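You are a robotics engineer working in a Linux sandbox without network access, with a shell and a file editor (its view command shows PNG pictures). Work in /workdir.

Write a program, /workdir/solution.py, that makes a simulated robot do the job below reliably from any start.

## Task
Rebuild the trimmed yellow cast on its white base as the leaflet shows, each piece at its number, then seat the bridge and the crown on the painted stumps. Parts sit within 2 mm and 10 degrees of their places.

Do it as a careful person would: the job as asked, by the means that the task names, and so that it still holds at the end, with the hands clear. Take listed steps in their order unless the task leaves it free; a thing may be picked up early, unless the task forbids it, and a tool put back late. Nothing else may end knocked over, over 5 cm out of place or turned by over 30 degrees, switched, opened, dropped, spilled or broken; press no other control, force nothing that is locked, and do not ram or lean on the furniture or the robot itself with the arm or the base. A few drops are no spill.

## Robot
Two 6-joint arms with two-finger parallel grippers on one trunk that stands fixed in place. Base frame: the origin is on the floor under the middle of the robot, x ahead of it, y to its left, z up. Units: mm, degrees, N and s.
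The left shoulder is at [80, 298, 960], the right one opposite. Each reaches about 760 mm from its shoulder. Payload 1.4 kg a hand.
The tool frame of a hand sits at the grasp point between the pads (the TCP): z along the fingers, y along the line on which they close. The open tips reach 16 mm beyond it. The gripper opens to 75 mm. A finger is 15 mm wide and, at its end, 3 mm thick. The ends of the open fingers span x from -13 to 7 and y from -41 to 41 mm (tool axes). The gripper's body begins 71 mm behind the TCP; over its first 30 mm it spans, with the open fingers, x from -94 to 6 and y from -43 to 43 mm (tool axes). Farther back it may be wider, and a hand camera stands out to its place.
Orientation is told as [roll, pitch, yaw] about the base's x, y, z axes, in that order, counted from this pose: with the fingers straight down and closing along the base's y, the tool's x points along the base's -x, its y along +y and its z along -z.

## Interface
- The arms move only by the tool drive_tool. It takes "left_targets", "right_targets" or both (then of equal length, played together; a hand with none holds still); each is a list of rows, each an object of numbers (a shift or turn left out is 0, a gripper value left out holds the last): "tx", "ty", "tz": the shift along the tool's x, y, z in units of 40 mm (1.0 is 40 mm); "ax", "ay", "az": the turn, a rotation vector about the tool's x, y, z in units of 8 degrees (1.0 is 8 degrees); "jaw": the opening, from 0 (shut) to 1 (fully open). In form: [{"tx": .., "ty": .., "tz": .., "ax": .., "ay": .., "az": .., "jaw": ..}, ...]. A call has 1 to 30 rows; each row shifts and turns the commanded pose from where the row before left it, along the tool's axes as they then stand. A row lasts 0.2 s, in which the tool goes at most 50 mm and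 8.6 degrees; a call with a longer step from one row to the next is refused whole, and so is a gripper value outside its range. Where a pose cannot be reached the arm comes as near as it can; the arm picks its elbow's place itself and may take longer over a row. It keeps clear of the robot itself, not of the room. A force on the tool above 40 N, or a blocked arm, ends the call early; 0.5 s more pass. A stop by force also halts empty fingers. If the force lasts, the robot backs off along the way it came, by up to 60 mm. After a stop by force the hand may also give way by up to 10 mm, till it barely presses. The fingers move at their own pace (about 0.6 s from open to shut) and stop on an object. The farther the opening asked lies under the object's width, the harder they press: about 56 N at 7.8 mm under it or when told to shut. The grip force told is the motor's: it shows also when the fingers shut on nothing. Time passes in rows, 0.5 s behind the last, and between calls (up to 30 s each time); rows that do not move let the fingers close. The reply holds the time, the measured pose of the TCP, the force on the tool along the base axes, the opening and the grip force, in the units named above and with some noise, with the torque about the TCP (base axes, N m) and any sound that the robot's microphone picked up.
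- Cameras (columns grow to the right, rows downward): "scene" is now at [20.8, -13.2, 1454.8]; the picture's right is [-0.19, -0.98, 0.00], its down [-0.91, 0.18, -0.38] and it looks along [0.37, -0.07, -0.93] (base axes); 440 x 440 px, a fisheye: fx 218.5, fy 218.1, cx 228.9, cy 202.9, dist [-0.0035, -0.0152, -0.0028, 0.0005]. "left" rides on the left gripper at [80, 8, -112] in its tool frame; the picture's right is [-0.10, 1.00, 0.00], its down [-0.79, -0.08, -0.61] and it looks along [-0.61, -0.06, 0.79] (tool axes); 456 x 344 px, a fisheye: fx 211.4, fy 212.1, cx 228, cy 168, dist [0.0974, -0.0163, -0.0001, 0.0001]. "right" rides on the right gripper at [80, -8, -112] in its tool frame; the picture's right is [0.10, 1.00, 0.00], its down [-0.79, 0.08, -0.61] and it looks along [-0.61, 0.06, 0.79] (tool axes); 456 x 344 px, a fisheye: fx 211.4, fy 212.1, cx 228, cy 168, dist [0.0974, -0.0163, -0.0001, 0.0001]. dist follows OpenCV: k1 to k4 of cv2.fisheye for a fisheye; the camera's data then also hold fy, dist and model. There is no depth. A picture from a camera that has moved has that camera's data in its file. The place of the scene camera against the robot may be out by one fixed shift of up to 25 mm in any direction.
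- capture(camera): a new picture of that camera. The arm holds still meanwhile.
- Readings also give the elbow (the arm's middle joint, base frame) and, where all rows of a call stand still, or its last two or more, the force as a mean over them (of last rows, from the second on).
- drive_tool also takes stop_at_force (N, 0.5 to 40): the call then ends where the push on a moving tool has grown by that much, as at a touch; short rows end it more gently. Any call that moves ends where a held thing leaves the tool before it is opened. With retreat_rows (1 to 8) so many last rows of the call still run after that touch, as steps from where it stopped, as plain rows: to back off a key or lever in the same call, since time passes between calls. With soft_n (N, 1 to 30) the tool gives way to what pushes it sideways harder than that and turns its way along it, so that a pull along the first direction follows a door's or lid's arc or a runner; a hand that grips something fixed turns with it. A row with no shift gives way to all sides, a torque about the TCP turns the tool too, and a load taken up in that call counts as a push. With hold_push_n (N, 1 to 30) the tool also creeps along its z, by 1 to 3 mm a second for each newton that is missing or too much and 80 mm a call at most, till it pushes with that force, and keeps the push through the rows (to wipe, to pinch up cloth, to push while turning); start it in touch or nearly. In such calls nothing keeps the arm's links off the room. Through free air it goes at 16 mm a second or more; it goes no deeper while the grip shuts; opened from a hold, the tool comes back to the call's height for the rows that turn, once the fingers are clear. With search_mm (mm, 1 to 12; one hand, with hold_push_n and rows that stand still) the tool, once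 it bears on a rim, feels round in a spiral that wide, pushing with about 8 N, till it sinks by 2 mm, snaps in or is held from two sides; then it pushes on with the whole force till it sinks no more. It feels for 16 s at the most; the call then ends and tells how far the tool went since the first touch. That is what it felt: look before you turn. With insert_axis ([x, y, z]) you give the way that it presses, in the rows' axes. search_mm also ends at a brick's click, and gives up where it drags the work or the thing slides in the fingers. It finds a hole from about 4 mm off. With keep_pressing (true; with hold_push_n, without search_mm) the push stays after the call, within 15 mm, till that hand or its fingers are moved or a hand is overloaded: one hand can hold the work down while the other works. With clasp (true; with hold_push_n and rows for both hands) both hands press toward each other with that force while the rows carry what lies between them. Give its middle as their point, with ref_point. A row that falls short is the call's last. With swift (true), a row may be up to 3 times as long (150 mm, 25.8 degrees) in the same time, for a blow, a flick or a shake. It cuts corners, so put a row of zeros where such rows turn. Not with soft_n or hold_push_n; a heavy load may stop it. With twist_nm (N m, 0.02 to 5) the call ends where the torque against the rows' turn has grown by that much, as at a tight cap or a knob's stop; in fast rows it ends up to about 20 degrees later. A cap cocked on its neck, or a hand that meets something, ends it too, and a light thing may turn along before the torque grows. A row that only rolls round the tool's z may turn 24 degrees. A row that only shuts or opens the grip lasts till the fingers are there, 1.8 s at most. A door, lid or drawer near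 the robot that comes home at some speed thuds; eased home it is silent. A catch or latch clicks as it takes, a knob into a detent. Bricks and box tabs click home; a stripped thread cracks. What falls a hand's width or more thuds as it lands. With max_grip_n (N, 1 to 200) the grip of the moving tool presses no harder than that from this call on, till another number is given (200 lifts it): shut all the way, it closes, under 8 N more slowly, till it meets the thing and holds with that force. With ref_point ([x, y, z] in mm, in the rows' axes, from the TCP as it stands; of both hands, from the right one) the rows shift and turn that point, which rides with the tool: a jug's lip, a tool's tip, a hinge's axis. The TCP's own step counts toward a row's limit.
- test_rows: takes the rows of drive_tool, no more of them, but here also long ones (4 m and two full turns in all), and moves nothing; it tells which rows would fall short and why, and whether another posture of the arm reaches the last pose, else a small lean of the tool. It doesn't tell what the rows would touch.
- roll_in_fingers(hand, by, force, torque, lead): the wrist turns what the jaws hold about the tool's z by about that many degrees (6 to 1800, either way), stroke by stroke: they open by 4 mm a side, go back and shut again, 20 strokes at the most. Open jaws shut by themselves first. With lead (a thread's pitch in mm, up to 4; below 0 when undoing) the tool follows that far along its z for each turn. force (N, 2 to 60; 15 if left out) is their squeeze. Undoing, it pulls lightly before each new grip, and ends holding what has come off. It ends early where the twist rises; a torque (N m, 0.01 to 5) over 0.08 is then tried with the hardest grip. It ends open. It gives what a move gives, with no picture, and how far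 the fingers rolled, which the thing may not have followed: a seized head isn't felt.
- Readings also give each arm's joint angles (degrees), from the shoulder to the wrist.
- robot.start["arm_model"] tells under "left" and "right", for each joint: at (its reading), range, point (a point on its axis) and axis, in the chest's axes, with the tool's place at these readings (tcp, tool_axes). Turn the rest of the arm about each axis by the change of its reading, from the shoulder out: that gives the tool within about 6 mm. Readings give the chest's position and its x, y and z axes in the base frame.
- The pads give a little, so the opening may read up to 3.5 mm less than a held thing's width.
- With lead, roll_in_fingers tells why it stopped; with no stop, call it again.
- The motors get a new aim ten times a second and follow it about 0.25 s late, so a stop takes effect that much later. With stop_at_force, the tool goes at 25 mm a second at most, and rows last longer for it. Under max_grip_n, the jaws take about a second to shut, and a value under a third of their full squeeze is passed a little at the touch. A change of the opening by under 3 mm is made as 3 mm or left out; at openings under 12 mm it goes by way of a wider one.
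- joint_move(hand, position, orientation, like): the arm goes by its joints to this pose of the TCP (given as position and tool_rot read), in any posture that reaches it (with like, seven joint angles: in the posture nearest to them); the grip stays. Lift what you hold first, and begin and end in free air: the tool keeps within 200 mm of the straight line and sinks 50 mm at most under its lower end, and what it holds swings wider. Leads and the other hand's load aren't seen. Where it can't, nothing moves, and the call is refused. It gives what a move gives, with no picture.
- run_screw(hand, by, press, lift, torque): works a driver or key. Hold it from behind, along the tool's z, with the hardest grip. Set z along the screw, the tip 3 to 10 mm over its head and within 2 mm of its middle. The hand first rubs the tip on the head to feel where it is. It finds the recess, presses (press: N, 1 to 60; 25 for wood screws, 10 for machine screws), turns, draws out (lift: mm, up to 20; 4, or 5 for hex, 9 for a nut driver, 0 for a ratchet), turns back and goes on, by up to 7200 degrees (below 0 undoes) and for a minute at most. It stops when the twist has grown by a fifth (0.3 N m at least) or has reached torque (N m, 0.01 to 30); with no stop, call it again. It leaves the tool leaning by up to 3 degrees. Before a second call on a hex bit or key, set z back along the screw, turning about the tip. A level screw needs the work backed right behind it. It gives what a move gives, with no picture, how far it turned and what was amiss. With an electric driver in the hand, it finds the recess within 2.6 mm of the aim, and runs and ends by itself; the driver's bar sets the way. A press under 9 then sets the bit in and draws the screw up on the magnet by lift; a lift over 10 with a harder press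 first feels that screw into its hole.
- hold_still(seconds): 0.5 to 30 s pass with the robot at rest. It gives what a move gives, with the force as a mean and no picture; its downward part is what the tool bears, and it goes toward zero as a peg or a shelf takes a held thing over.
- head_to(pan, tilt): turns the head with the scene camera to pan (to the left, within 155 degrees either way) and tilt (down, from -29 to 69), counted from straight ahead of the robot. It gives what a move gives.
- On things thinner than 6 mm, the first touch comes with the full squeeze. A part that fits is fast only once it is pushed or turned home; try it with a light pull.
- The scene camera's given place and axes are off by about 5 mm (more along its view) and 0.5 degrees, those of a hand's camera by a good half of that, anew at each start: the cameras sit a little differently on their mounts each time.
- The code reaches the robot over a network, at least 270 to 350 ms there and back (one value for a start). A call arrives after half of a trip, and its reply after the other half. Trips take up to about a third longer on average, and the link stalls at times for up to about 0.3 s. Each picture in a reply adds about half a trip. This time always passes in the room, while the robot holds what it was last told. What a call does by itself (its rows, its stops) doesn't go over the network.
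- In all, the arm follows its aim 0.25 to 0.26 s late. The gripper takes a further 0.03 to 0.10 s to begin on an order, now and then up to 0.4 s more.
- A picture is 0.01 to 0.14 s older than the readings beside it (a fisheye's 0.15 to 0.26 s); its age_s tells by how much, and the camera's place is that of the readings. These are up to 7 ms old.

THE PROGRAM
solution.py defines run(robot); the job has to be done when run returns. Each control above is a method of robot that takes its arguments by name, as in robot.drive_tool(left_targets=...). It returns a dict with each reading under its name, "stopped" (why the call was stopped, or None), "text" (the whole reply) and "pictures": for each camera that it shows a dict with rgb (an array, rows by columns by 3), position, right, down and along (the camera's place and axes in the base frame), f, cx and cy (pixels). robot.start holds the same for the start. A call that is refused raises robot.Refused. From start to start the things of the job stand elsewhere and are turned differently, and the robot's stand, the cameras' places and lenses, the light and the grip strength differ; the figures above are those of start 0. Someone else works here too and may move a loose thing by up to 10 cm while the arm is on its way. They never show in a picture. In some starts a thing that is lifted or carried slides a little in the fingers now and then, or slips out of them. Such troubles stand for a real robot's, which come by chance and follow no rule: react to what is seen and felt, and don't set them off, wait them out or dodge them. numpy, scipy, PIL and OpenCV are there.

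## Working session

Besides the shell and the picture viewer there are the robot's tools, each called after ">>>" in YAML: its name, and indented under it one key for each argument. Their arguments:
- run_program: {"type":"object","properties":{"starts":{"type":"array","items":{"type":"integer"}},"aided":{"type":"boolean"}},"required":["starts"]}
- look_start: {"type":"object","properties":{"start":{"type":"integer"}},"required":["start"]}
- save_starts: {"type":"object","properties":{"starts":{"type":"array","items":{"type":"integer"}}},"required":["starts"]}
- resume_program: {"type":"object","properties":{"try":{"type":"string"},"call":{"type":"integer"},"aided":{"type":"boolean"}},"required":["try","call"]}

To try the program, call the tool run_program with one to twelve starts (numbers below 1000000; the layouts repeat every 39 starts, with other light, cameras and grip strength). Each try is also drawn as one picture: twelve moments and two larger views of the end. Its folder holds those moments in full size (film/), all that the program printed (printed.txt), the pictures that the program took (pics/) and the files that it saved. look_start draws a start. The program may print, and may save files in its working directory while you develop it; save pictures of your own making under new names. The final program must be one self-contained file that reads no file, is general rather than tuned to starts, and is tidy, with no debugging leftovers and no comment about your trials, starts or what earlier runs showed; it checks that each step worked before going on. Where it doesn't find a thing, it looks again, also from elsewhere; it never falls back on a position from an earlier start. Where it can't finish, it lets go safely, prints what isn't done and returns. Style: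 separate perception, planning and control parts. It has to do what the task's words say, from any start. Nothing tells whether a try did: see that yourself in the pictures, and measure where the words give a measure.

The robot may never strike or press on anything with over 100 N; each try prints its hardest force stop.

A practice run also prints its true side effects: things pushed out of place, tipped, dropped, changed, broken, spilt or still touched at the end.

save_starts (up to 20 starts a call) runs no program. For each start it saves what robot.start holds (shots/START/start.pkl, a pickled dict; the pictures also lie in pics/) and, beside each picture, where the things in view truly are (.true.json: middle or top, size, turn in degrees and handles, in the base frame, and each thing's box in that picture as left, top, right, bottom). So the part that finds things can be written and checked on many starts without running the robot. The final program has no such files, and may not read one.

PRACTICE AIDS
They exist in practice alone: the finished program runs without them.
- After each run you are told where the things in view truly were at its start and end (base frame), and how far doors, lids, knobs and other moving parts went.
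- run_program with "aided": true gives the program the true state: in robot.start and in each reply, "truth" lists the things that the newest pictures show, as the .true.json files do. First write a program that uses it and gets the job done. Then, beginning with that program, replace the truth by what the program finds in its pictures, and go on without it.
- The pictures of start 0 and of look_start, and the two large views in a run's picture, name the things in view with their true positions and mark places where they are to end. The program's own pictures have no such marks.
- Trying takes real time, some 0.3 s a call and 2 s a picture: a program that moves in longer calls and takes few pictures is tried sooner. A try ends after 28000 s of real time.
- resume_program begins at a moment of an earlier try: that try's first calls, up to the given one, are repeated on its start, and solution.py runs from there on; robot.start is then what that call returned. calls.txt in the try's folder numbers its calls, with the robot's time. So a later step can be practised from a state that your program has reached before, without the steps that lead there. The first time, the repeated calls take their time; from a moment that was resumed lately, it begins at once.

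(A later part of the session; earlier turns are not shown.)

```bash
cd /workdir; cat src/00_geometry.py src/10_kinematics.py src/20_models.py
```

```text
import functools
import itertools
from dataclasses import dataclass, field, replace

import cv2
import numpy as np
from scipy import ndimage
from scipy.optimize import least_squares
from scipy.spatial import ConvexHull
from scipy.spatial.transform import Rotation


class Trouble(Exception):
    """A step that did not work."""


class Hopeless(Trouble):
    """A step that is not worth another try."""


class BaseMoved(Trouble):
    """The base is not seen where it was."""


# ======================================================================================
# Geometry. A pose is a 4 x 4 matrix; lengths are in mm.
# ======================================================================================

def make_pose(axes=None, origin=(0, 0, 0)):
    pose = np.eye(4)
    if axes is not None:
        pose[:3, :3] = axes
    pose[:3, 3] = origin
    return pose


def shift(x, y, z):
    return make_pose(None, (x, y, z))


def turn(axis, degrees):
    return make_pose(Rotation.from_euler(axis, degrees, degrees=True).as_matrix())


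def inverse(pose):
    return make_pose(pose[:3, :3].T, -pose[:3, :3].T @ pose[:3, 3])


def apply(pose, points):
    return np.asarray(points, float) @ pose[:3, :3].T + pose[:3, 3]


def from_twist(twist):
    """The pose with that shift (mm) and rotation vector (radians)."""
    return make_pose(cv2.Rodrigues(np.array(twist[3:], float))[0], twist[:3])


def to_twist(pose):
    return np.r_[pose[:3, 3], Rotation.from_matrix(pose[:3, :3]).as_rotvec()]


def between(a, b, fraction):
    return a @ from_twist(to_twist(inverse(a) @ b) * fraction)


def separation(a, b):
    """The distance (mm) and the angle (degrees) between two poses."""
    twist = to_twist(inverse(a) @ b)
    return np.linalg.norm(twist[:3]), np.degrees(np.linalg.norm(twist[3:]))


def turned_to(pose, other, point):
    """The pose, turned about a point of its own till it has the other's axes."""
    return make_pose(other[:3, :3], apply(pose, point) - other[:3, :3] @ point)


def middle_of(points):
    return (points.min(0) + points.max(0)) / 2


def unit(vectors):
    vectors = np.asarray(vectors, float)
    return vectors / (np.linalg.norm(vectors, axis=-1, keepdims=True) + 1e-12)


def heading(pose):
    return np.degrees(np.arctan2(pose[1, 0], pose[0, 0]))


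def lean(pose):
    """The angle between a pose's z axis and the vertical, in degrees."""
    return np.degrees(np.arccos(np.clip(pose[2, 2], -1, 1)))


class Shape:
    """A rigid thing: a union of convex parts, with points sampled along its edges.

    parts are (points, material); marks are (outline, normal, material), for the patches
    that lie in a face, with their outline running anticlockwise about the normal.
    """

    def __init__(self, parts, marks=(), spacing=0.9):
        self.parts = [np.asarray(points, float) for points, _ in parts]
        self.materials = [material for _, material in parts]
        self.marks = [(np.asarray(o, float), np.asarray(n, float), m) for o, n, m in marks]
        self.corners = np.vstack(self.parts + [outline for outline, _, _ in self.marks])
        self.planes, self.spheres, edges, first = [], [], [], 0
        for points, material in zip(self.parts, self.materials):
            hull = ConvexHull(points)
            self.planes.append(np.unique(hull.equations.round(5), axis=0))
            middle = middle_of(points)
            self.spheres.append((middle, np.linalg.norm(points - middle, axis=1).max()))
            for face, (triangle, others) in enumerate(zip(hull.simplices, hull.neighbors)):
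                for k, other in enumerate(others):
                    n1, n2 = hull.equations[face, :3], hull.equations[other, :3]
                    if other > face and n1 @ n2 < 0.9995:
                        i, j = np.delete(triangle, k) + first
                        edges.append((i, j, n1, n2, material, len(self.planes) - 1))
            first += len(points)
        for outline, normal, material in self.marks:
            for k in range(len(outline)):
                edges.append((first + k, first + (k + 1) % len(outline), normal, normal, material, -1))
            first += len(outline)
        self._sample(edges, spacing)

    def _sample(self, edges, spacing):
        rows = []
        for i, j, *rest in edges:
            length = np.linalg.norm(self.corners[j] - self.corners[i])
            count = max(1, round(length / spacing))
            rows += [(i, j, (k + 0.5) / count, length / count, *rest) for k in range(count)]
        i, j, fraction, length, n1, n2, material, part = map(np.array, zip(*rows))
        points = self.corners[i] + fraction[:, None] * (self.corners[j] - self.corners[i])

        def buried(offsets):
            inside = [((points + 0.03 * offsets) @ planes[:, :3].T + planes[:, 3]).max(1) < 0 for planes in self.planes]
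            return np.any([mask & (part != index) for index, mask in enumerate(inside)], 0) & (part >= 0)

        keep = ~buried(unit(n1 + n2))
        n1, n2 = (np.where(buried(a - b)[:, None], unit(b + 0.2 * a), a) for a, b in ((n1, n2), (n2, n1)))
        rounded = np.array([len(corners) > 16 for corners in self.parts])[part]
        self.sharp = (((n1 * n2).sum(1) < 0.85) & ~rounded & (material != "black"))[keep]
        self.ends, self.fraction = np.c_[i, j][keep], fraction[keep]
        self.points, self.length = points[keep], length[keep]
        self.tangent = unit(self.corners[j] - self.corners[i])[keep]
        self.to_corner = (np.minimum(fraction, 1 - fraction)
                          * np.linalg.norm(self.corners[j] - self.corners[i], axis=1))[keep]
        self.n1, self.n2, self.material, self.part = n1[keep], n2[keep], material[keep], part[keep]

    def cast(self, origin, directions):
        """For unit rays in the shape's frame: the distance to the first part met, and that part."""
        nearest = np.full(len(directions), np.inf)
        which = np.full(len(directions), -1)
        for index, (planes, (middle, radius)) in enumerate(zip(self.planes, self.spheres)):
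            offset = middle - origin
            near = np.flatnonzero(offset @ offset - (directions @ offset) ** 2 < radius ** 2)
            if not len(near):
                continue
            slope = directions[near] @ planes[:, :3].T
            crossing = -(planes[:, :3] @ origin + planes[:, 3]) / np.where(slope == 0, 1e-12, slope)
            enter = np.where(slope < 0, crossing, -np.inf).max(1)
            leave = np.where(slope >= 0, crossing, np.inf).min(1)
            hit = (enter < leave) & (enter > 0) & (enter < nearest[near])
            nearest[near[hit]], which[near[hit]] = enter[hit], index
        return nearest, which


# ======================================================================================
# The arms: six joints, in degrees, from the shoulder out.
# ======================================================================================

FINGERS_DOWN = make_pose(np.diag([-1.0, 1.0, -1.0]))


def rotations(axis, radians):
    """A stack of rotation matrices about the x (0), y (1) or z (2) axis."""
    i, j = (axis + 1) % 3, (axis + 2) % 3
    stack = np.zeros(np.shape(radians) + (3, 3))
    stack[..., axis, axis] = 1
    stack[..., i, i] = stack[..., j, j] = np.cos(radians)
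    stack[..., j, i] = np.sin(radians)
    stack[..., i, j] = -stack[..., j, i]
    return stack


class Kinematics:
    UPPER_ARM, FOREARM, ELBOW_OFFSET, WRIST, SHOULDER_OFFSET = 264.0, 245.0, 60.0, 74.0, 20.0
    WRIST_TO_TOOL = np.array([44.0, 0.0, 166.3])
    LOW = np.array([-140.0, -80.0, 22.0, -85.0, 6.0, -115.0])
    HIGH = np.array([165.0, 112.0, 170.0, 85.0, 174.0, 115.0])

    def __init__(self, hand):
        self.side = 1.0 if hand == "right" else -1.0
        self.root = np.array([60.0, -300.0 * self.side, 960.0])

    def chain(self, joints):
        """The shoulder, the elbow, the forearm's end, the wrist and the tool's pose."""
        q = np.radians(np.moveaxis(np.asarray(joints, float), -1, 0))
        swing = rotations(2, self.side * q[0])
        fore = q[1] + q[2] - np.pi / 2
        hand = swing @ rotations(1, fore + q[3] - np.pi / 2)
        shoulder = self.root + swing @ [self.SHOULDER_OFFSET, 0, 0]
        elbow = shoulder + swing @ rotations(1, q[1]) @ [0, 0, self.UPPER_ARM]
        end = elbow + swing @ rotations(1, fore) @ [self.FOREARM, 0, self.ELBOW_OFFSET]
        wrist = end + hand @ [0, 0, -self.WRIST]
        pose = np.zeros(wrist.shape[:-1] + (4, 4))
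        pose[..., :3, :3] = (hand @ rotations(0, -self.side * (q[4] - np.pi / 2))
                             @ rotations(2, -self.side * q[5]) @ FINGERS_DOWN[:3, :3])
        pose[..., :3, 3] = wrist + pose[..., :3, :3] @ self.WRIST_TO_TOOL
        pose[..., 3, 3] = 1
        return shoulder, elbow, end, wrist, pose

    def forward(self, joints):
        return self.chain(joints)[-1]

    def solve(self, poses):
        """The joints for tool poses; out of reach, the elbow's angle is under its limit."""
        axes = poses[..., :3, :3]
        wrist = poses[..., :3, 3] - axes @ self.WRIST_TO_TOOL - self.root
        swing = np.arctan2(wrist[..., 1], wrist[..., 0])
        local = rotations(2, -swing) @ axes @ FINGERS_DOWN[:3, :3]
        pitch = np.arctan2(local[..., 0, 2], local[..., 2, 2])
        roll = -np.arcsin(np.clip(local[..., 1, 2], -1, 1))
        spin = np.arctan2(local[..., 1, 0], local[..., 1, 1])
        out = np.hypot(wrist[..., 0], wrist[..., 1]) - self.SHOULDER_OFFSET + self.WRIST * np.sin(pitch)
        up = wrist[..., 2] + self.WRIST * np.cos(pitch)
        upper, fore = self.UPPER_ARM, np.hypot(self.FOREARM, self.ELBOW_OFFSET)
        bend = np.arccos(np.clip((out ** 2 + up ** 2 - upper ** 2 - fore ** 2) / (2 * upper * fore), -1, 1))
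        lift = np.arctan2(out, up) - np.arctan2(fore * np.sin(bend), upper + fore * np.cos(bend))
        elbow = bend + np.arctan2(self.ELBOW_OFFSET, self.FOREARM)
        return np.degrees(np.stack([self.side * swing, lift, elbow, pitch - lift - elbow + np.pi,
                                    np.pi / 2 - self.side * roll, -self.side * spin], -1))

    def margin(self, joints):
        """How many degrees the tightest joint has left."""
        return np.minimum(joints - self.LOW, self.HIGH - joints).min(-1)

    def jacobian(self, joints, tool_point=(0, 0, 0)):
        """The shift (mm) of a point of the tool and its turn (degrees) for a degree of each joint."""
        poses = self.forward(joints + np.vstack([np.zeros(6), 0.01 * np.eye(6)]))
        points = poses[:, :3, :3] @ np.asarray(tool_point, float) + poses[:, :3, 3]
        turns = Rotation.from_matrix(poses[1:, :3, :3] @ poses[0, :3, :3].T).as_rotvec(degrees=True)
        return np.c_[points[1:] - points[0], turns].T / 0.01


# ======================================================================================
# The things of the job, as shapes.
# ======================================================================================

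BENCH = 740.0
BASE_HEIGHT = 54.0

# In the base's frame the top face is at z = 0 and the front teeth are toward -y.
BASE_OUTLINE = [(12.01, -40.81), (30.22, -30.70), (41.23, -8.66), (41.24, 23.52), (30.16, 35.65)]
# Sockets 1 to 7: x, y, the angle of the outward direction, and the outer and inner widths.
SOCKETS = [(-25.49, 12.54, 185.4, 5.35, 3.68), (-23.89, 2.18, 193.5, 5.35, 3.68), (-21.04, -6.49, 203.1, 5.35, 3.68),
           (-11.57, -19.51, 234.6, 9.34, 5.75), (14.63, -16.95, 316.2, 9.34, 5.75), (23.99, 2.22, 346.5, 5.35, 3.68),
           (25.60, 12.55, 354.6, 5.35, 3.68)]
SOCKET_LENGTH = 8.03
BASE_DIGITS = [(-37.2, 11.3), (-35.3, -0.5), (-31.6, -10.9), (-18.2, -28.9), (23.0, -24.9), (35.2, -0.4), (37.2, 12.3)]


def prism(outline, bottom, top):
    return [(x, y, z) for z in (bottom, top) for x, y in outline]


def box(low, high):
    return np.array(list(itertools.product(*zip(low, high))), float)


def ring(radius, count=16):
    angles = np.arange(count) * 2 * np.pi / count
    return radius * np.c_[np.cos(angles), np.sin(angles)]


def socket_pose(index):
    """A socket's mouth in the base's frame: its -y points out of the arch."""
    x, y, outward, _, _ = SOCKETS[index]
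    return shift(x, y, 0) @ turn("z", outward + 90)


def base_shape():
    outline = BASE_OUTLINE + [(-x, y) for x, y in BASE_OUTLINE[::-1]]
    half, holes = SOCKET_LENGTH / 2, []
    for index, (_, _, _, outer, inner) in enumerate(SOCKETS):
        mouth = [(-outer / 2, -half, 0), (outer / 2, -half, 0), (inner / 2, half, 0), (-inner / 2, half, 0)]
        holes.append((apply(socket_pose(index), mouth), (0, 0, 1), "dark"))
    return Shape([(prism(outline, -13, 0), "white"), (prism(ring(49), -16, -12), "hidden")], holes, spacing=1.3)


BASE = base_shape()

# The cast is an arch that is sawn into seven pieces. Places on it are lengths from the front's middle.
# A piece's frame is at the root of its peg, with x along the arch and -y pointing out of it.
PIECE_NAMES = ("red die", "gap piece", "blue die", "short front piece", "long front piece", "green die", "molar piece")
ENDS = ((-52.9, -43.7), (-42.9, -32.75), (-32.05, -25.3), (-24.55, -0.05), (0.3, 32.15), (32.8, 42.9), (43.6, 52.85))
PEG_PLACES = (-48.3, -37.82, -28.64, -12.31, 16.31, 37.82, 48.3)
PEG_LENGTH, STUMP_FOOT, STUMP_HEIGHT = 9.8, 13.3, 4.6
# Half of a cross-section, as (y, z).
DIE_SECTION = ((7, 0), (7, 10.4), (3.5, STUMP_FOOT))
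GAP_SECTION = ((7, 0), (7, 9.85), (4.05, 11.7), (1.4, 12.5))
GUM_SECTION = ((7, 0), (7, 9.85), (4.4, 12.7), (2.2, 14.2))
# Place, width, depth, height, and the share of the width and of the depth that is left near the top.
TEETH = ((2.4, 4.1, 5.6, 21.2, 1.0, 0.54), (8.2, 4.9, 5.5, 21.3, 1.0, 0.54), (14.65, 6.1, 7.0, 20.9, 0.82, 0.59),
         (21.4, 5.6, 8.1, 19.8, 1.0, 0.94), (28.6, 6.4, 8.3, 19.7, 0.91, 0.94), (48.3, 9.3, 9.7, 20.8, 1.0, 0.98))
# Length, outer width and inner width, at the root and at the tip.
SMALL_PEG, LARGE_PEG = ((7.1, 3.8, 2.8), (5.8, 2.6, 1.85)), ((7.1, 7.9, 4.9), (5.6, 6.5, 4.1))
# The colour, and the width and depth at the foot and at the top.
STUMPS = {0: ("red", (5.5, 6.0), (4.2, 4.8)), 2: ("blue", (3.3, 5.1), (2.4, 3.9)), 5: ("green", (5.5, 6.0), (4.2, 4.8))}
# The porcelain teeth, by the piece that they sit on: width, depth and height of the rim and of three rings.
CAPS = {0: ((7.3, 8.2, 0), (9.2, 10.3, 2.8), (9.5, 10.0, 5.5), (7.7, 7.9, 7.6)),
        1: ((5.4, 4.9, 1.2), (10.3, 10.5, 3.0), (10.5, 10.1, 5.6), (8.3, 7.7, 7.7)),
        2: ((4.8, 6.3, 0), (6.6, 8.5, 3.4), (6.8, 8.0, 5.7), (4.4, 6.4, 7.8)),
        5: ((7.6, 7.9, 0), (9.8, 10.4, 3.0), (9.9, 10.2, 5.5), (8.4, 8.2, 7.6))}
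# The racks: a board, and the height at which the porcelain sits on its posts.
RACK_SIZE, RACK_TOP, POST_HEIGHT = (48.0, 190.0), 14.8, 7.5


def arch_pose(place):
    x = 26.04 * np.sin(np.linspace(-1.5, 1.5, 601))
    y = 23.83 - 46.87 * (1 - np.abs(x / 26.04) ** 2.25) ** (1 / 2.25)
    length = np.r_[0, np.cumsum(np.hypot(np.diff(x), np.diff(y)))]
    angle = np.degrees(np.arctan2(np.gradient(y), np.gradient(x)))
    x, y, angle = (np.interp(place + length[-1] / 2, length, column) for column in (x, y, angle))
    return shift(x, y, 0) @ turn("z", angle)


def oval(width, depth, height, corners=8):
    circle = ring(1, 2 * corners)[1::2]
    outline = np.sign(circle) * np.abs(circle) ** 0.77 * [width, depth] * (0.49 + 0.24 / corners)
    return np.c_[outline, np.full(corners, height)]


def oblong(width, depth, height):
    return np.array([(x * width / 2, y * depth / 2, height) for x, y in ((-1, -1), (1, -1), (1, 1), (-1, 1))])


def tooth(width, depth, height, upper_width, upper_depth):
    upper = width * upper_width, depth * upper_depth
    return np.vstack([oval(0.8 * width, 0.8 * depth, 12.6), oval(width, depth, 15.1),
                      oval(*upper, height - 1.7), oval(0.65 * upper[0], 0.6 * upper[1], height)])


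def piece_shape(index):
    own = inverse(arch_pose(PEG_PLACES[index]))
    start, end = ENDS[index]
    teeth = [(side * place, size) for place, *size in TEETH for side in (-1, 1)
             if start < side * place < end and index not in STUMPS]
    half = DIE_SECTION if index in STUMPS else GUM_SECTION if teeth else GAP_SECTION
    section = [(0, side * y - 0.2 * (len(teeth) > 1), z) for y, z in half for side in (-1, 1)]
    slices = [apply(own @ arch_pose(place), section) for place in np.linspace(start, end, max(1, len(teeth)) + 1)]
    parts = [(np.vstack(pair), "yellow") for pair in zip(slices, slices[1:])]
    parts += [(apply(own @ arch_pose(place), tooth(*size)), "yellow") for place, size in teeth]
    peg = zip(LARGE_PEG if len(teeth) > 1 else SMALL_PEG, (0.3, -PEG_LENGTH))
    parts.append(([(side * width / 2, y * length / 2, z) for (length, outer, inner), z in peg
                   for y, width in ((-1, outer), (1, inner)) for side in (-1, 1)], "yellow"))
    if index in STUMPS:
        colour, foot, top = STUMPS[index]
        parts.append((np.vstack([oblong(*foot, STUMP_FOOT - 0.1), oblong(*top, STUMP_FOOT + STUMP_HEIGHT)]), colour))
    return Shape(parts)


def porcelain_shape(middle, indices):
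    """Porcelain teeth in the frame of the middle one, which is at the level of their rims."""
    parts = []
    for index in indices:
        rim, *rings = CAPS[index]
        points = np.vstack([oblong(*rim) if index in STUMPS else oval(*rim)] + [oval(*size, 12) for size in rings])
        parts.append((apply(inverse(arch_pose(PEG_PLACES[middle])) @ arch_pose(PEG_PLACES[index]), points), "porcelain"))
    return Shape(parts)


def resting_poses(shape):
    """The poses in which a shape lies steady on the plane z = 0, the steadiest first."""
    volumes = [ConvexHull(points).volume for points in shape.parts]
    middle = np.average([points.mean(0) for points in shape.parts], 0, volumes)
    hull, found = ConvexHull(shape.corners), []
    for plane in np.unique(hull.equations.round(3), axis=0):
        axes = Rotation.align_vectors([[0, 0, -1]], [plane[:3]])[0].as_matrix()
        points = (shape.corners - middle) @ axes.T
        height = -points[:, 2].min()
        foot = ConvexHull(points[points[:, 2] < 0.25 - height, :2], qhull_options="QJ")
        found.append((-foot.equations[:, 2].max() / height, shift(0, 0, height) @ make_pose(axes) @ shift(*-middle)))
    poses = []
    for steadiness, pose in sorted(found, key=lambda item: -item[0]):
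        if steadiness > 0.045 and all(pose[2, :3] @ other[2, :3] < 0.95 for other in poses):
            poses.append(pose)
    return poses


def rack_shape(middle=None, indices=()):
    """The bit of a rack under a part, in that part's frame, with the posts for those porcelain teeth."""
    top = -POST_HEIGHT if indices else 0.0
    posts = [(apply(inverse(arch_pose(PEG_PLACES[middle])) @ arch_pose(PEG_PLACES[index]),
                    np.vstack([oblong(*STUMPS[index][1], z) for z in (top, 0)])), "porcelain") for index in indices]
    return Shape([(box((-20, -20, top - RACK_TOP), (20, 20, top)), "wood")] + posts, spacing=20)


@dataclass(eq=False)
class Part:
    """A thing to be placed: its seat in the base's frame, and how high over that it enters.

    It stands upright on the plane z = -foot of its own frame. In a rack, its origin is at the height racked.
    """
    name: str
    shape: Shape
    material: str
    seat: np.ndarray
    entry: float
    foot: float
    racked: float
    rack: Shape

    def __post_init__(self):
        self.hull = self.shape.corners[ConvexHull(self.shape.corners).vertices]
        self.middle = middle_of(self.hull)
        self.wide = np.ptp(self.hull[:, 0]) > 20
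        self.upright = shift(*-self.middle[:2], self.foot)
        self.rests = [self.upright] + [pose for pose in resting_poses(self.shape) if lean(pose) > 15][:9]


PIECES = [Part(name, piece_shape(index), "yellow", arch_pose(PEG_PLACES[index]), PEG_LENGTH, PEG_LENGTH, RACK_TOP, rack_shape())
          for index, name in enumerate(PIECE_NAMES)]
BRIDGE, CROWN = (Part(name, porcelain_shape(middle, indices), "porcelain", PIECES[middle].seat @ shift(0, 0, STUMP_FOOT),
                      STUMP_HEIGHT, 0.0, RACK_TOP + POST_HEIGHT, rack_shape(middle, [k for k in indices if k in STUMPS]))
                 for name, middle, indices in (("bridge", 1, (0, 1, 2)), ("crown", 5, (5,))))
PARTS = PIECES + [BRIDGE, CROWN]


def set_in_order(parts):
    return [part for part in PARTS if part in parts]


@functools.lru_cache(maxsize=None)
def cast_shape(seated):
    """The base with those parts in their seats."""
    lumps = list(zip(BASE.parts, BASE.materials))
    for part in seated:
        lumps += [(apply(part.seat, points), material) for points, material in zip(part.shape.parts, part.shape.materials)]
    return Shape(lumps, [mark for mark, piece in zip(BASE.marks, PIECES) if piece not in seated], spacing=1.3)


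# The leaflet's frame is on the bench under the middle of its lower edge, with y toward its back.
LEAFLET_WIDTH, LEAFLET_LENGTH, LEAFLET_LEAN, LEAFLET_DEPTH = 420.0, 297.0, 30.0, 193.0
LEAFLET_FACE = shift(0, 0, 7.5) @ turn("x", -LEAFLET_LEAN)
LEAFLET = Shape([(apply(LEAFLET_FACE, box((-LEAFLET_WIDTH / 2, 0, 0), (LEAFLET_WIDTH / 2, 1, LEAFLET_LENGTH))), "white")], spacing=6)

# The hand, in its tool frame.
CAMERA_AXES = np.array([[-0.0978, 0.9952, 0.0], [-0.7864, -0.0773, -0.6127], [-0.6098, -0.0599, 0.7903]]).T
FULL_OPENING = 75.0


def camera_mount(hand):
    mirror = np.diag([1.0, 1.0 if hand == "left" else -1.0, 1.0])
    axes = mirror @ CAMERA_AXES @ np.diag([mirror[1, 1], 1, 1])
    return make_pose(Rotation.from_matrix(axes).as_matrix(), mirror @ [80, 8, -112])


# Cuts through a finger: z, the x of its back edge, and from the closing plane the y of the inner
# and outer face at its front edge and of the inner face at its back edge.
FINGER_FRONT = 6.0
FINGER_CUTS = ((15.4, -6.7, 0.0, 2.55, 0.0), (-11.7, -32.0, 1.2, 7.44, 1.2), (-38.0, -64.0, 3.0, 18.4, 5.0), (-60.0, -90.0, 4.0, 24.0, 6.0))
# The corners of a finger's inner face, and the point between the pads that a grip is steered by.
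PAD_CORNERS = np.array([(6.5, 0, 16), (-5.5, 0, 16), (-32, 0, -11.7), (-64, 0, -38), (6.5, 0, -38)])
PAD_MIDDLE = np.array([0.0, 0.0, 12.0])


@functools.lru_cache(maxsize=None)
def fingers_shape(tenths):
    """Both fingers in the tool's frame, at an opening in tenths of a mm."""
    parts = []
    for side in (-1, 1):
        cuts = [[(x, side * (tenths / 20 + y), z) for x, y in ((FINGER_FRONT, inner), (FINGER_FRONT, outer), (back, rear), (back, rear + 0.5 * outer))]
                for z, back, inner, outer, rear in FINGER_CUTS]
        parts += [(cuts[0] + cuts[1], "black"), (cuts[1] + cuts[2], "black"), (cuts[2] + cuts[3], "hidden")]
    return Shape(parts, spacing=1.5)


def fingers(opening):
    return fingers_shape(max(0, round(10 * opening)))
```

```bash
cd /workdir; cat src/30_tracking.py src/35_finding.py src/40_calibration.py
```

```text
# ======================================================================================
# Perception: pictures, and the fit of a known shape to their edges.
# ======================================================================================

# Middle and spread of log(red / green) and log(blue / green), for each kind of surface.
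CHROMA = {
    "yellow": ((0.11, -0.74), (0.15, 0.30)),
    "white": ((0.01, -0.02), (0.09, 0.11)),
    "porcelain": ((0.05, -0.10), (0.10, 0.15)),
    "bench": ((-0.20, -0.10), (0.10, 0.11)),
    "wood": ((0.21, -0.25), (0.09, 0.11)),
    "red": ((1.00, -0.20), (0.55, 0.30)),
    "green": ((-0.80, -0.50), (0.42, 0.28)),
    "blue": ((-0.50, 0.55), (0.35, 0.35)),
}


def likeness(rgb, material):
    """How far colours look like that surface, from 0 to 1."""
    middle, spread = CHROMA[material]
    rgb = np.maximum(rgb, 0) + 4
    off = ((np.log(rgb[..., 0] / rgb[..., 1]) - middle[0]) / spread[0]) ** 2 \
        + ((np.log(rgb[..., 2] / rgb[..., 1]) - middle[1]) / spread[1]) ** 2
    darkest = 20 if np.hypot(*middle) < 0.5 else 8
    return np.clip((rgb.max(-1) - darkest) / 16, 0, 1) / (1 + (off / 1.2) ** 2)


class Picture:
    """A fisheye picture and the pose of its camera."""

    def __init__(self, data, white=(1, 1, 1)):
        self.rgb = np.asarray(data["rgb"], np.float32) / np.float32(white)
        self.focal = np.array([data["f"], data["fy"]])
        self.centre = np.array([data["cx"], data["cy"]])
        self.distortion = list(data["dist"])[::-1] + [1.0]
        axes = np.array([data["right"], data["down"], data["along"]]).T
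        self.camera = make_pose(Rotation.from_matrix(axes).as_matrix(), data["position"])
        self.bright = max(np.percentile(self.rgb[::4, ::4].max(-1), 90), 140)
        self.joints = None
        self.opening = None
        self._maps = {}

    def balanced(self, white):
        self.rgb, self._maps = self.rgb / np.float32(white), {}
        return self

    def pixels(self, points):
        """Where points of the camera's frame show."""
        across = np.hypot(points[..., 0], points[..., 1]) + 1e-9
        angle = np.minimum(np.arctan2(across, points[..., 2]), 1.7)
        scale = angle * np.polyval(self.distortion, angle ** 2) / across
        return points[..., :2] * scale[..., None] * self.focal + self.centre

    def rays(self, pixels):
        """The unit rays through pixels, in the camera's frame."""
        plane = (np.asarray(pixels, float) - self.centre) / self.focal
        radius = angle = np.hypot(plane[..., 0], plane[..., 1]) + 1e-9
        for _ in range(6):
            angle = radius / np.polyval(self.distortion, angle ** 2)
        return np.concatenate([plane * (np.sin(angle) / radius)[..., None], np.cos(angle)[..., None]], -1)

    def project(self, points):
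        return self.pixels(apply(inverse(self.camera), points))

    def on_level(self, pixels, height):
        """Where the rays through pixels meet a level plane."""
        rays = self.rays(pixels) @ self.camera[:3, :3].T
        return self.camera[:3, 3] + rays * (height - self.camera[2, 3]) / np.minimum(rays[..., 2:], -1e-6)

    def covers(self, pixels, border=3):
        size = np.array(self.rgb.shape[1::-1])
        return (((pixels >= border) & (pixels <= size - 1 - border)).all(-1)
                & (np.linalg.norm(pixels - self.centre, axis=-1) < 228 - border))

    def sample(self, pixels, image=None, interpolation=cv2.INTER_LINEAR):
        image = self.rgb if image is None else image
        grid = np.asarray(pixels, np.float32).reshape(-1, pixels.shape[-2], 2)
        values = cv2.remap(image, grid, None, interpolation)
        return values.reshape(pixels.shape[:-1] + image.shape[2:])

    def map_of(self, material):
        if material not in self._maps:
            self._maps[material] = likeness(cv2.GaussianBlur(self.rgb, (0, 0), 0.6), material).astype(np.float32)
        return self._maps[material]


def nudged(pose, change):
    """The pose shifted, and turned about its own origin, along the axes of its parent frame."""
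    return make_pose(from_twist(change)[:3, :3] @ pose[:3, :3], pose[:3, 3] + change[:3])


def change_between(a, b):
    return np.r_[b[:3, 3] - a[:3, 3], Rotation.from_matrix(b[:3, :3] @ a[:3, :3].T).as_rotvec()]


def information(shifts, turns):
    """The information matrix of independent spreads in mm and in degrees."""
    return np.diag(np.r_[np.broadcast_to(shifts, 3), np.radians(np.broadcast_to(turns, 3))] ** -2.0)


@dataclass
class View:
    """A picture, with its camera and the bodies that may hide things, in the frame of a fit."""
    picture: Picture
    camera: np.ndarray
    others: list = field(default_factory=list)
    steadiness: np.ndarray = field(default_factory=lambda: information(1e-3, 1e-3))
    shaded: bool = False

    def gloom(self, rgb):
        """How far colours are too dark to tell anything, if the thing sought is in the hand's shade."""
        return np.clip(4 - 12 * rgb.max(-1) / self.picture.bright, 0, 1) * self.shaded

    def meets(self, bodies, pixels):
        """The distance to the first of the bodies along each pixel's ray, its material and part."""
        rays = self.picture.rays(pixels) @ self.camera[:3, :3].T
        nearest = np.full(len(rays), np.inf)
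        material, part = np.full(len(rays), "", "U8"), np.full(len(rays), -1)
        for index, (shape, pose) in enumerate(bodies):
            distance, which = shape.cast(apply(inverse(pose), self.camera[:3, 3]), rays @ pose[:3, :3])
            nearer = distance < nearest
            nearest[nearer] = distance[nearer]
            material[nearer] = np.array(shape.materials)[which[nearer]]
            part[nearer] = which[nearer] if index == 0 else -1
        return nearest, material, part


class Edges:
    """The edges that a view shows within some pixels of those of a shape at a guessed pose."""

    STEP, PEAKS, NOISE, CLUTTER = 0.5, 3, 0.3, 0.06

    def __init__(self, view, shape, pose, reach):
        self.view, self.shape = view, shape
        self._choose(pose)
        self.offsets = np.zeros((len(self.index), self.PEAKS))
        self.scores = np.zeros((len(self.index), self.PEAKS))
        if len(self.index):
            self._measure(reach)

    def _pixels(self, pose, points):
        return self.view.picture.pixels(apply(inverse(self.view.camera) @ pose, points))

    def _choose(self, pose):
        """Keeps the outline, the sharp creases and the marks, as far as nothing hides them."""
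        shape, picture = self.shape, self.view.picture
        sight = apply(inverse(pose), self.view.camera[:3, 3]) - shape.points
        facing = np.stack([(normal * unit(sight)).sum(1) for normal in (shape.n1, shape.n2)])
        outline = (facing[0] > 0) != (facing[1] > 0)
        mark = (shape.part < 0) & (facing[0] > 0.15)
        crease = (facing.min(0) > 0.15) & shape.sharp
        index = np.flatnonzero((outline | mark | crease) & (shape.material != "hidden"))
        points, tangent = shape.points[index], shape.tangent[index]
        distance = np.linalg.norm(sight[index], axis=1)
        pixels = self._pixels(pose, points)
        along = (self._pixels(pose, points + 0.1 * tangent) - pixels) / 0.1
        outward = np.where(mark[index, None], np.cross(tangent, shape.n1[index]), (shape.n1 + shape.n2)[index])
        normal = unit(along)[:, ::-1] * [1, -1]
        normal *= np.sign(((self._pixels(pose, points + 0.1 * outward) - pixels) * normal).sum(1))[:, None]
        bodies = [(shape, pose)] + self.view.others
        probes = np.vstack([pixels - 0.5 * normal, pixels + 1.2 * normal])
        depth, material, part = (np.split(a, 2) for a in self.view.meets(bodies, probes))
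        own = np.where(mark[index], part[0], shape.part[index])
        hidden = [(depth[k] < distance - 1.5) & ((part[k] != own) | (part[k] < 0)) for k in (0, 1)]
        scale = np.linalg.norm(along, axis=1)
        keep = ~hidden[0] & ~hidden[1] & picture.covers(pixels)
        keep &= outline[index] | (shape.to_corner[index] * scale > 0.8)
        self.index, self.pixels, self.normal = index[keep], pixels[keep], normal[keep]
        self.material, self.behind = shape.material[self.index], material[1][keep]
        self.faint = self.material == self.behind
        self.weight = np.minimum(shape.length[self.index] * scale[keep] / 2, 1) * np.where(self.faint, 0.5, 1)

    def _measure(self, reach):
        """Finds the steps in colour across each edge, and rates them by the colours on their sides."""
        steps = np.arange(-reach - 2, reach + 2.01, self.STEP)
        lines = self.pixels[:, None] + steps[:, None] * self.normal[:, None]
        side = 0.7 * self.normal[:, None, ::-1] * [1, -1]
        profile = sum(self.view.picture.sample(lines + k * side, interpolation=cv2.INTER_CUBIC) for k in (-1, 0, 1)) / 3
        slope = np.sqrt(((profile[:, 2:] - profile[:, :-2]) ** 2).mean(2))
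        before, height, after = slope[:, 1:-3], slope[:, 2:-2], slope[:, 3:-1]
        inside, outside = profile[:, :-6], profile[:, 6:]
        contrast = height / (2.0 + 0.03 * profile[:, 3:-3].mean(2))
        score = (height > before) * (height >= after) * contrast ** 2 / (1 + contrast ** 2)
        for material in np.unique(self.material):
            rows = self.material == material
            if material in CHROMA:
                alike = likeness(outside[rows], material)
                dark = self.view.gloom(inside[rows]) * (outside[rows].sum(2) > inside[rows].sum(2))
                score[rows] *= 0.08 + 0.92 * np.maximum(likeness(inside[rows], material), 0.7 * dark)
                if material != "white":
                    score[rows] *= 1 - 0.8 * np.where(self.faint[rows, None], 1 - alike, alike)
                else:
                    brighter = inside[rows].mean(2) / (inside[rows].mean(2) + outside[rows].mean(2) + 1)
                    score[rows] *= np.clip(3 * brighter - 0.5, 0.1, 1)
            else:
                score[rows] *= outside[rows].sum(2) > inside[rows].sum(2)
        offsets = steps[3:-3] + self.STEP * np.clip(0.5 * (before - after) / (before - 2 * height + after - 1e-6), -1, 1)
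        best = np.argsort(-score * np.exp(-0.5 * (offsets / reach) ** 2), axis=1)[:, :self.PEAKS]
        self.offsets, self.scores = np.take_along_axis(offsets, best, 1), np.take_along_axis(score, best, 1)

    def misses(self, pose, tolerance):
        """For each edge point: how far it is from the picture's edge, and how surely that is its own."""
        moved = ((self._pixels(pose, self.shape.points[self.index]) - self.pixels) * self.normal).sum(1)
        gaps = self.offsets - moved[:, None]
        belief = self.scores * np.exp(-0.5 * (gaps / tolerance) ** 2)
        total = belief.sum(1)
        return (belief * gaps).sum(1) / (total + 1e-12), total / (total + self.CLUTTER), total

    def slopes(self, pose):
        """How each edge point moves across its edge as it shifts along the axes of the fit."""
        points = apply(pose, self.shape.points[self.index])
        probes = points + np.vstack([np.zeros(3), 0.01 * np.eye(3)])[:, None]
        pixels = self._pixels(np.eye(4), probes)
        return ((pixels[1:] - pixels[0]) * self.normal).sum(2).T / 0.01, points - pose[:3, 3]

    def equations(self, pose, tolerance):
        gaps, sureness, _ = self.misses(pose, tolerance)
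        slopes, arms = self.slopes(pose)
        jacobian = np.c_[slopes, np.cross(arms, slopes)]
        weighted = jacobian.T * self.weight * sureness / max(self.NOISE, 0.6 * tolerance) ** 2
        return weighted @ jacobian, weighted @ gaps

    def support(self, pose):
        """The length of the clear edges that were found, and of those that should show."""
        clear = self.weight * ~self.faint
        return clear @ np.minimum(self.misses(pose, 0.6)[2] / 0.4, 1), clear.sum()


@dataclass
class Fit:
    pose: np.ndarray
    information: np.ndarray
    support: float
    evidence: float
    poses: list


def fit_shape(shape, guess, prior, views, reaches=(5, 3, 2, 2), expected=None, shifts=0):
    """The pose at which the shape's edges lie on those of the views.

    prior is the information that the expected pose (by default the guess) carries. Each view
    may see the shape a little off the common pose, as far as its steadiness allows; shifts
    are first guesses of that.
    """
    pose, expected = guess, guess if expected is None else expected
    slack = np.zeros((len(views), 6))
    slack[:, :3] = shifts
    for reach in reaches:
        edges = [Edges(view, shape, nudged(pose, own), reach) for view, own in zip(views, slack)]
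        for tolerance in np.maximum(reach * np.array([0.55, 0.4, 0.3, 0.22]), 0.45):
            total, pull, terms = prior.copy(), prior @ change_between(pose, expected), []
            for view, found, own in zip(views, edges, slack):
                hessian, gradient = found.equations(nudged(pose, own), tolerance)
                give = np.linalg.inv(hessian + view.steadiness)
                rest = give @ (gradient - view.steadiness @ own)
                total += hessian - hessian @ give @ hessian
                pull += gradient - hessian @ rest
                terms.append((rest, give @ hessian))
            step = np.linalg.solve(total, pull)
            pose = nudged(pose, step)
            slack += [rest - coupling @ step for rest, coupling in terms]
    poses = [nudged(pose, own) for own in slack]
    found, due = np.sum([e.support(own) for e, own in zip(edges, poses)], axis=0)
    return Fit(pose, total, found / (due + 1), found, poses)


# ======================================================================================
# Perception: finding things without a close guess.
# ======================================================================================

def level_grid(middle, half, step, height):
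    """Points on a level plane around a middle, indexed by x and y."""
    x, y = (np.arange(m - h, m + h + step / 2, step) for m, h in zip(middle[:2], np.broadcast_to(half, 2)))
    return np.dstack([*np.meshgrid(x, y, indexing="ij"), np.full((len(x), len(y)), float(height))])


def find_white_disc(picture, middle, half):
    """The likeliest middle of the base: a white disc that has bench or wood around it."""
    step = 2.5
    grid = level_grid(middle, np.add(half, 70), step, BENCH + BASE_HEIGHT - 8)
    pixels = picture.project(grid)
    white, yellow, bench, wood = (picture.sample(pixels, picture.map_of(m)) for m in ("white", "yellow", "bench", "wood"))
    white *= np.clip((picture.sample(pixels).mean(2) - 40) / 25, 0, 1)
    radius = step * np.hypot(*np.mgrid[-28:29, -28:29])
    disc, rim = (mask.astype(np.float32) / mask.sum() for mask in (radius < 46, (radius > 53) & (radius < 68)))
    inside = white + 0.5 * yellow - bench - wood
    score = cv2.filter2D(inside, -1, disc) + cv2.filter2D(bench + wood - 0.5 * white, -1, rim)
    score = score[28:-28, 28:-28]
    best = np.unravel_index(score.argmax(), score.shape)
    return grid[28:-28, 28:-28][best] if score[best] > 0.45 else None


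def track_base(view, guess, seated=(), reaches=(5, 3, 2, 2), spread=(10, 5)):
    """Fits the base, with the parts that are seated on it, in one view."""
    return fit_shape(cast_shape(tuple(seated)), guess, information(*spread), [view], reaches)


def follow_base(view, guess, seated, play):
    """Fits the base near a guess that may be off by some play, from several starts if the first is in doubt."""
    fits = []
    for x, y in np.vstack([(0, 0), ring(play, 6)]):
        fits.append(track_base(view, shift(x, y, 0) @ guess, seated, (6, 4, 2, 2), (3, 0.8)))
        if fits[-1].support > 0.88 or not play:
            break
    return max(fits, key=lambda fit: fit.support)


def find_base(view, middle, half, seated=()):
    """Seeks the white disc, then in it the block's outline and its dark sockets and numbers."""
    centre = find_white_disc(view.picture, middle, half)
    if centre is None:
        return None
    step, top = 1.25, BENCH + BASE_HEIGHT
    grid = level_grid(centre, 90, step, top)
    grey = np.log(view.picture.sample(view.picture.project(grid)).min(2) + 5)
    white = view.picture.sample(view.picture.project(grid), view.picture.map_of("white"))
    square = np.ones((9, 9), np.uint8)
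    spots = np.minimum(cv2.morphologyEx(grey, cv2.MORPH_BLACKHAT, square), 0.6) * cv2.morphologyEx(white, cv2.MORPH_CLOSE, square)
    steps = np.minimum(np.hypot(*np.gradient(grey)), 0.12) * cv2.dilate(white, square[:3, :3]) / 0.2
    spots, steps = (cv2.GaussianBlur(m, (0, 0), 1.3) - cv2.GaussianBlur(m, (0, 0), 5) for m in (spots, steps))
    dark = np.array([socket[:2] for socket, piece in zip(SOCKETS, PIECES) if piece not in seated] + BASE_DIGITS)
    outline = BASE.points[(BASE.part == 0) & (BASE.points[:, 2] > -0.01), :2][::4]
    margin, rated = 42, []
    size = len(grid) - 2 * margin
    for angle, scale in itertools.product(range(0, 360, 5), (0.88, 0.94, 1.0, 1.06, 1.12)):
        score = 0
        for image, points in ((spots, dark), (steps, outline)):
            cells = np.round(points @ turn("z", angle)[:2, :2].T * scale / step).astype(int) + margin
            score = score + sum(image[i:i + size, j:j + size] for i, j in cells) / len(cells)
        i, j = np.unravel_index(score.argmax(), score.shape)
        eye = view.camera[:3, 3]
        rated.append((score[i, j], shift(*(eye + (grid[i + margin, j + margin] - eye) / scale)) @ turn("z", angle)))
    rated.sort(key=lambda item: -item[0])
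    fits = [track_base(view, guess, seated, (7, 5, 3, 2, 2)) for _, guess in rated[:8]]
    best = max(fits, key=lambda fit: fit.support)
    return best if best.support > 0.75 and best.evidence > 40 else None


def find_leaflet(pictures, middle, half, angles):
    """The pose at which the leaflet's outline is brightest inside against its outside."""
    across, up = np.linspace(-0.45, 0.45, 6) * LEAFLET_WIDTH, np.linspace(0.1, 0.9, 4) * LEAFLET_LENGTH
    rim = np.array([(x, 0, z) for x in across for z in (0, LEAFLET_LENGTH)]
                   + [(side * LEAFLET_WIDTH / 2, 0, z) for z in up for side in (-1, 1)])
    outward = np.array([(0, 0, side) for _ in across for side in (-1, 1)] + [(side, 0, 0) for _ in up for side in (-1, 1)])
    papers = [np.log(cv2.morphologyEx(p.rgb.min(2), cv2.MORPH_CLOSE, np.ones((3, 3))) + 30) for p in pictures]
    for step, band in ((12, 14), (4, 6), (1.5, 3)):
        places, best = level_grid(middle, half, step, BENCH).reshape(-1, 3), (-np.inf,)
        for angle in np.arange(angles[0], angles[1] + 0.1, step / 3):
            probes = [places[:, None] + apply(turn("z", angle) @ LEAFLET_FACE, rim + k * band * outward) for k in (-1, 1)]
            score = 0
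            for picture, paper in zip(pictures, papers):
                inner, outer = (picture.project(points) for points in probes)
                contrast = np.clip(picture.sample(inner, paper) - picture.sample(outer, paper), -0.1, 0.3)
                score = score + (contrast * picture.covers(inner) * picture.covers(outer)).mean(1)
            best = max(best, (score.max(), angle, tuple(places[score.argmax()])))
        score, angle, middle = best
        half, angles = 1.5 * step, (angle - step / 2, angle + step / 2)
    return shift(*middle) @ turn("z", angle) if score > 0.07 else None


# ======================================================================================
# Perception: what the arms' readings miss, learnt from their views of the base.
# ======================================================================================

class Calibration:
    """An arm's true tool and camera: offsets of its joints, of its camera's mount and of its root."""

    SPREAD = np.array([0.8, 0.7, 0.7, 3.5, 1.5, 3.5, 3, 3, 3, 0.4, 0.4, 0.4, 4, 4, 3])
    HOME = np.array([0.0, 20, 90, 70, 90, 0])

    def __init__(self, hand):
        self.kinematics = Kinematics(hand)
        self.nominal_mount = camera_mount(hand)
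        self.white = np.ones(3)
        self.fingers = None
        self.take(np.zeros(len(self.SPREAD)))

    def take(self, values):
        self.values = values
        self.mount = nudged(self.nominal_mount, np.r_[values[6:9], np.radians(values[9:12])])
        home, off = self.kinematics.forward(np.array([self.HOME, self.HOME + values[:6]]))
        self.lift = shift(*(values[12:] + (home - off)[:3, 3]))

    def offsets(self, joints):
        """The fixed offsets, the sag of the outstretched arm, and that of the wrist under a tilted hand."""
        lift, fore, tilt = np.moveaxis(np.radians(np.cumsum(joints[..., 1:4] + self.values[1:4], -1)), -1, 0)
        arm = 0.6 * (np.sin(lift) + np.sin(fore) - 1.5)
        wrist = 0.5 * np.sin(tilt) + 0.12 * np.tanh(12 * np.sin(tilt))
        return self.values[:6] + arm[..., None] * np.eye(6)[1] + wrist[..., None] * np.eye(6)[3]

    def tool(self, joints):
        return self.lift @ self.kinematics.forward(joints + self.offsets(joints))

    def camera(self, joints):
        return self.tool(joints) @ self.mount

    def joints_for(self, poses):
        joints = self.kinematics.solve(inverse(self.lift) @ poses)
        return joints - self.offsets(joints - self.values[:6])


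class Sighting:
    """A thing as one arm's camera saw it, in that camera's frame."""

    def __init__(self, calibration, view, fit, doubt=(0.35, 0.12)):
        self.calibration, self.joints = calibration, view.picture.joints
        self.pose = inverse(view.camera) @ fit.pose
        axes = np.kron(np.eye(2), view.camera[:3, :3].T)
        covariance = axes @ np.linalg.inv(fit.information) @ axes.T + np.linalg.inv(information(*doubt))
        self.weight = np.linalg.cholesky(np.linalg.inv(covariance)).T

    def miss(self, camera, pose):
        return self.weight @ change_between(inverse(camera) @ pose, self.pose)


def sight_fingers(calibration, pictures):
    """Tells the calibration where its camera sees the open fingers. Returns whether it does."""
    views = [View(picture, calibration.nominal_mount) for picture in pictures]
    fit = fit_shape(fingers(pictures[0].opening), np.eye(4), information(3.5, 0.4), views, (12, 8, 6, 4, 3, 2))
    if fit.support > 0.6:
        calibration.fingers = Sighting(calibration, views[0], fit, (0.1, 1.0))
    return fit.support > 0.6


def calibrate(sightings):
    """Fits the calibrations to sightings of the resting base. Returns its pose and each one's misfit."""
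    calibrations = list({id(s.calibration): s.calibration for s in sightings}.values())
    first = sightings[0].calibration.camera(sightings[0].joints) @ sightings[0].pose
    trust = np.ones(len(sightings))

    def base_pose(x):
        return shift(x[0], x[1], BENCH + BASE_HEIGHT) @ turn("z", x[2])

    def misses(x):
        for calibration, values in zip(calibrations, x[3:].reshape(len(calibrations), -1)):
            calibration.take(values)
        base = base_pose(x)
        return np.array([s.miss(s.calibration.camera(s.joints), base) for s in sightings])

    def residuals(x):
        return np.concatenate([(misses(x) * trust[:, None]).ravel()] + [c.values / c.SPREAD for c in calibrations]
                              + [c.fingers.miss(c.mount, np.eye(4)) for c in calibrations if c.fingers])

    x = np.concatenate([[*first[:2, 3], heading(first)]] + [c.values for c in calibrations])
    for _ in range(4):
        x = least_squares(residuals, x, method="lm", xtol=1e-5).x
        misfit = np.linalg.norm(misses(x), axis=1)
        trust = 1 / np.sqrt(1 + (misfit / max(4, 1.5 * np.median(misfit))) ** 4)
    return base_pose(x), misfit
```

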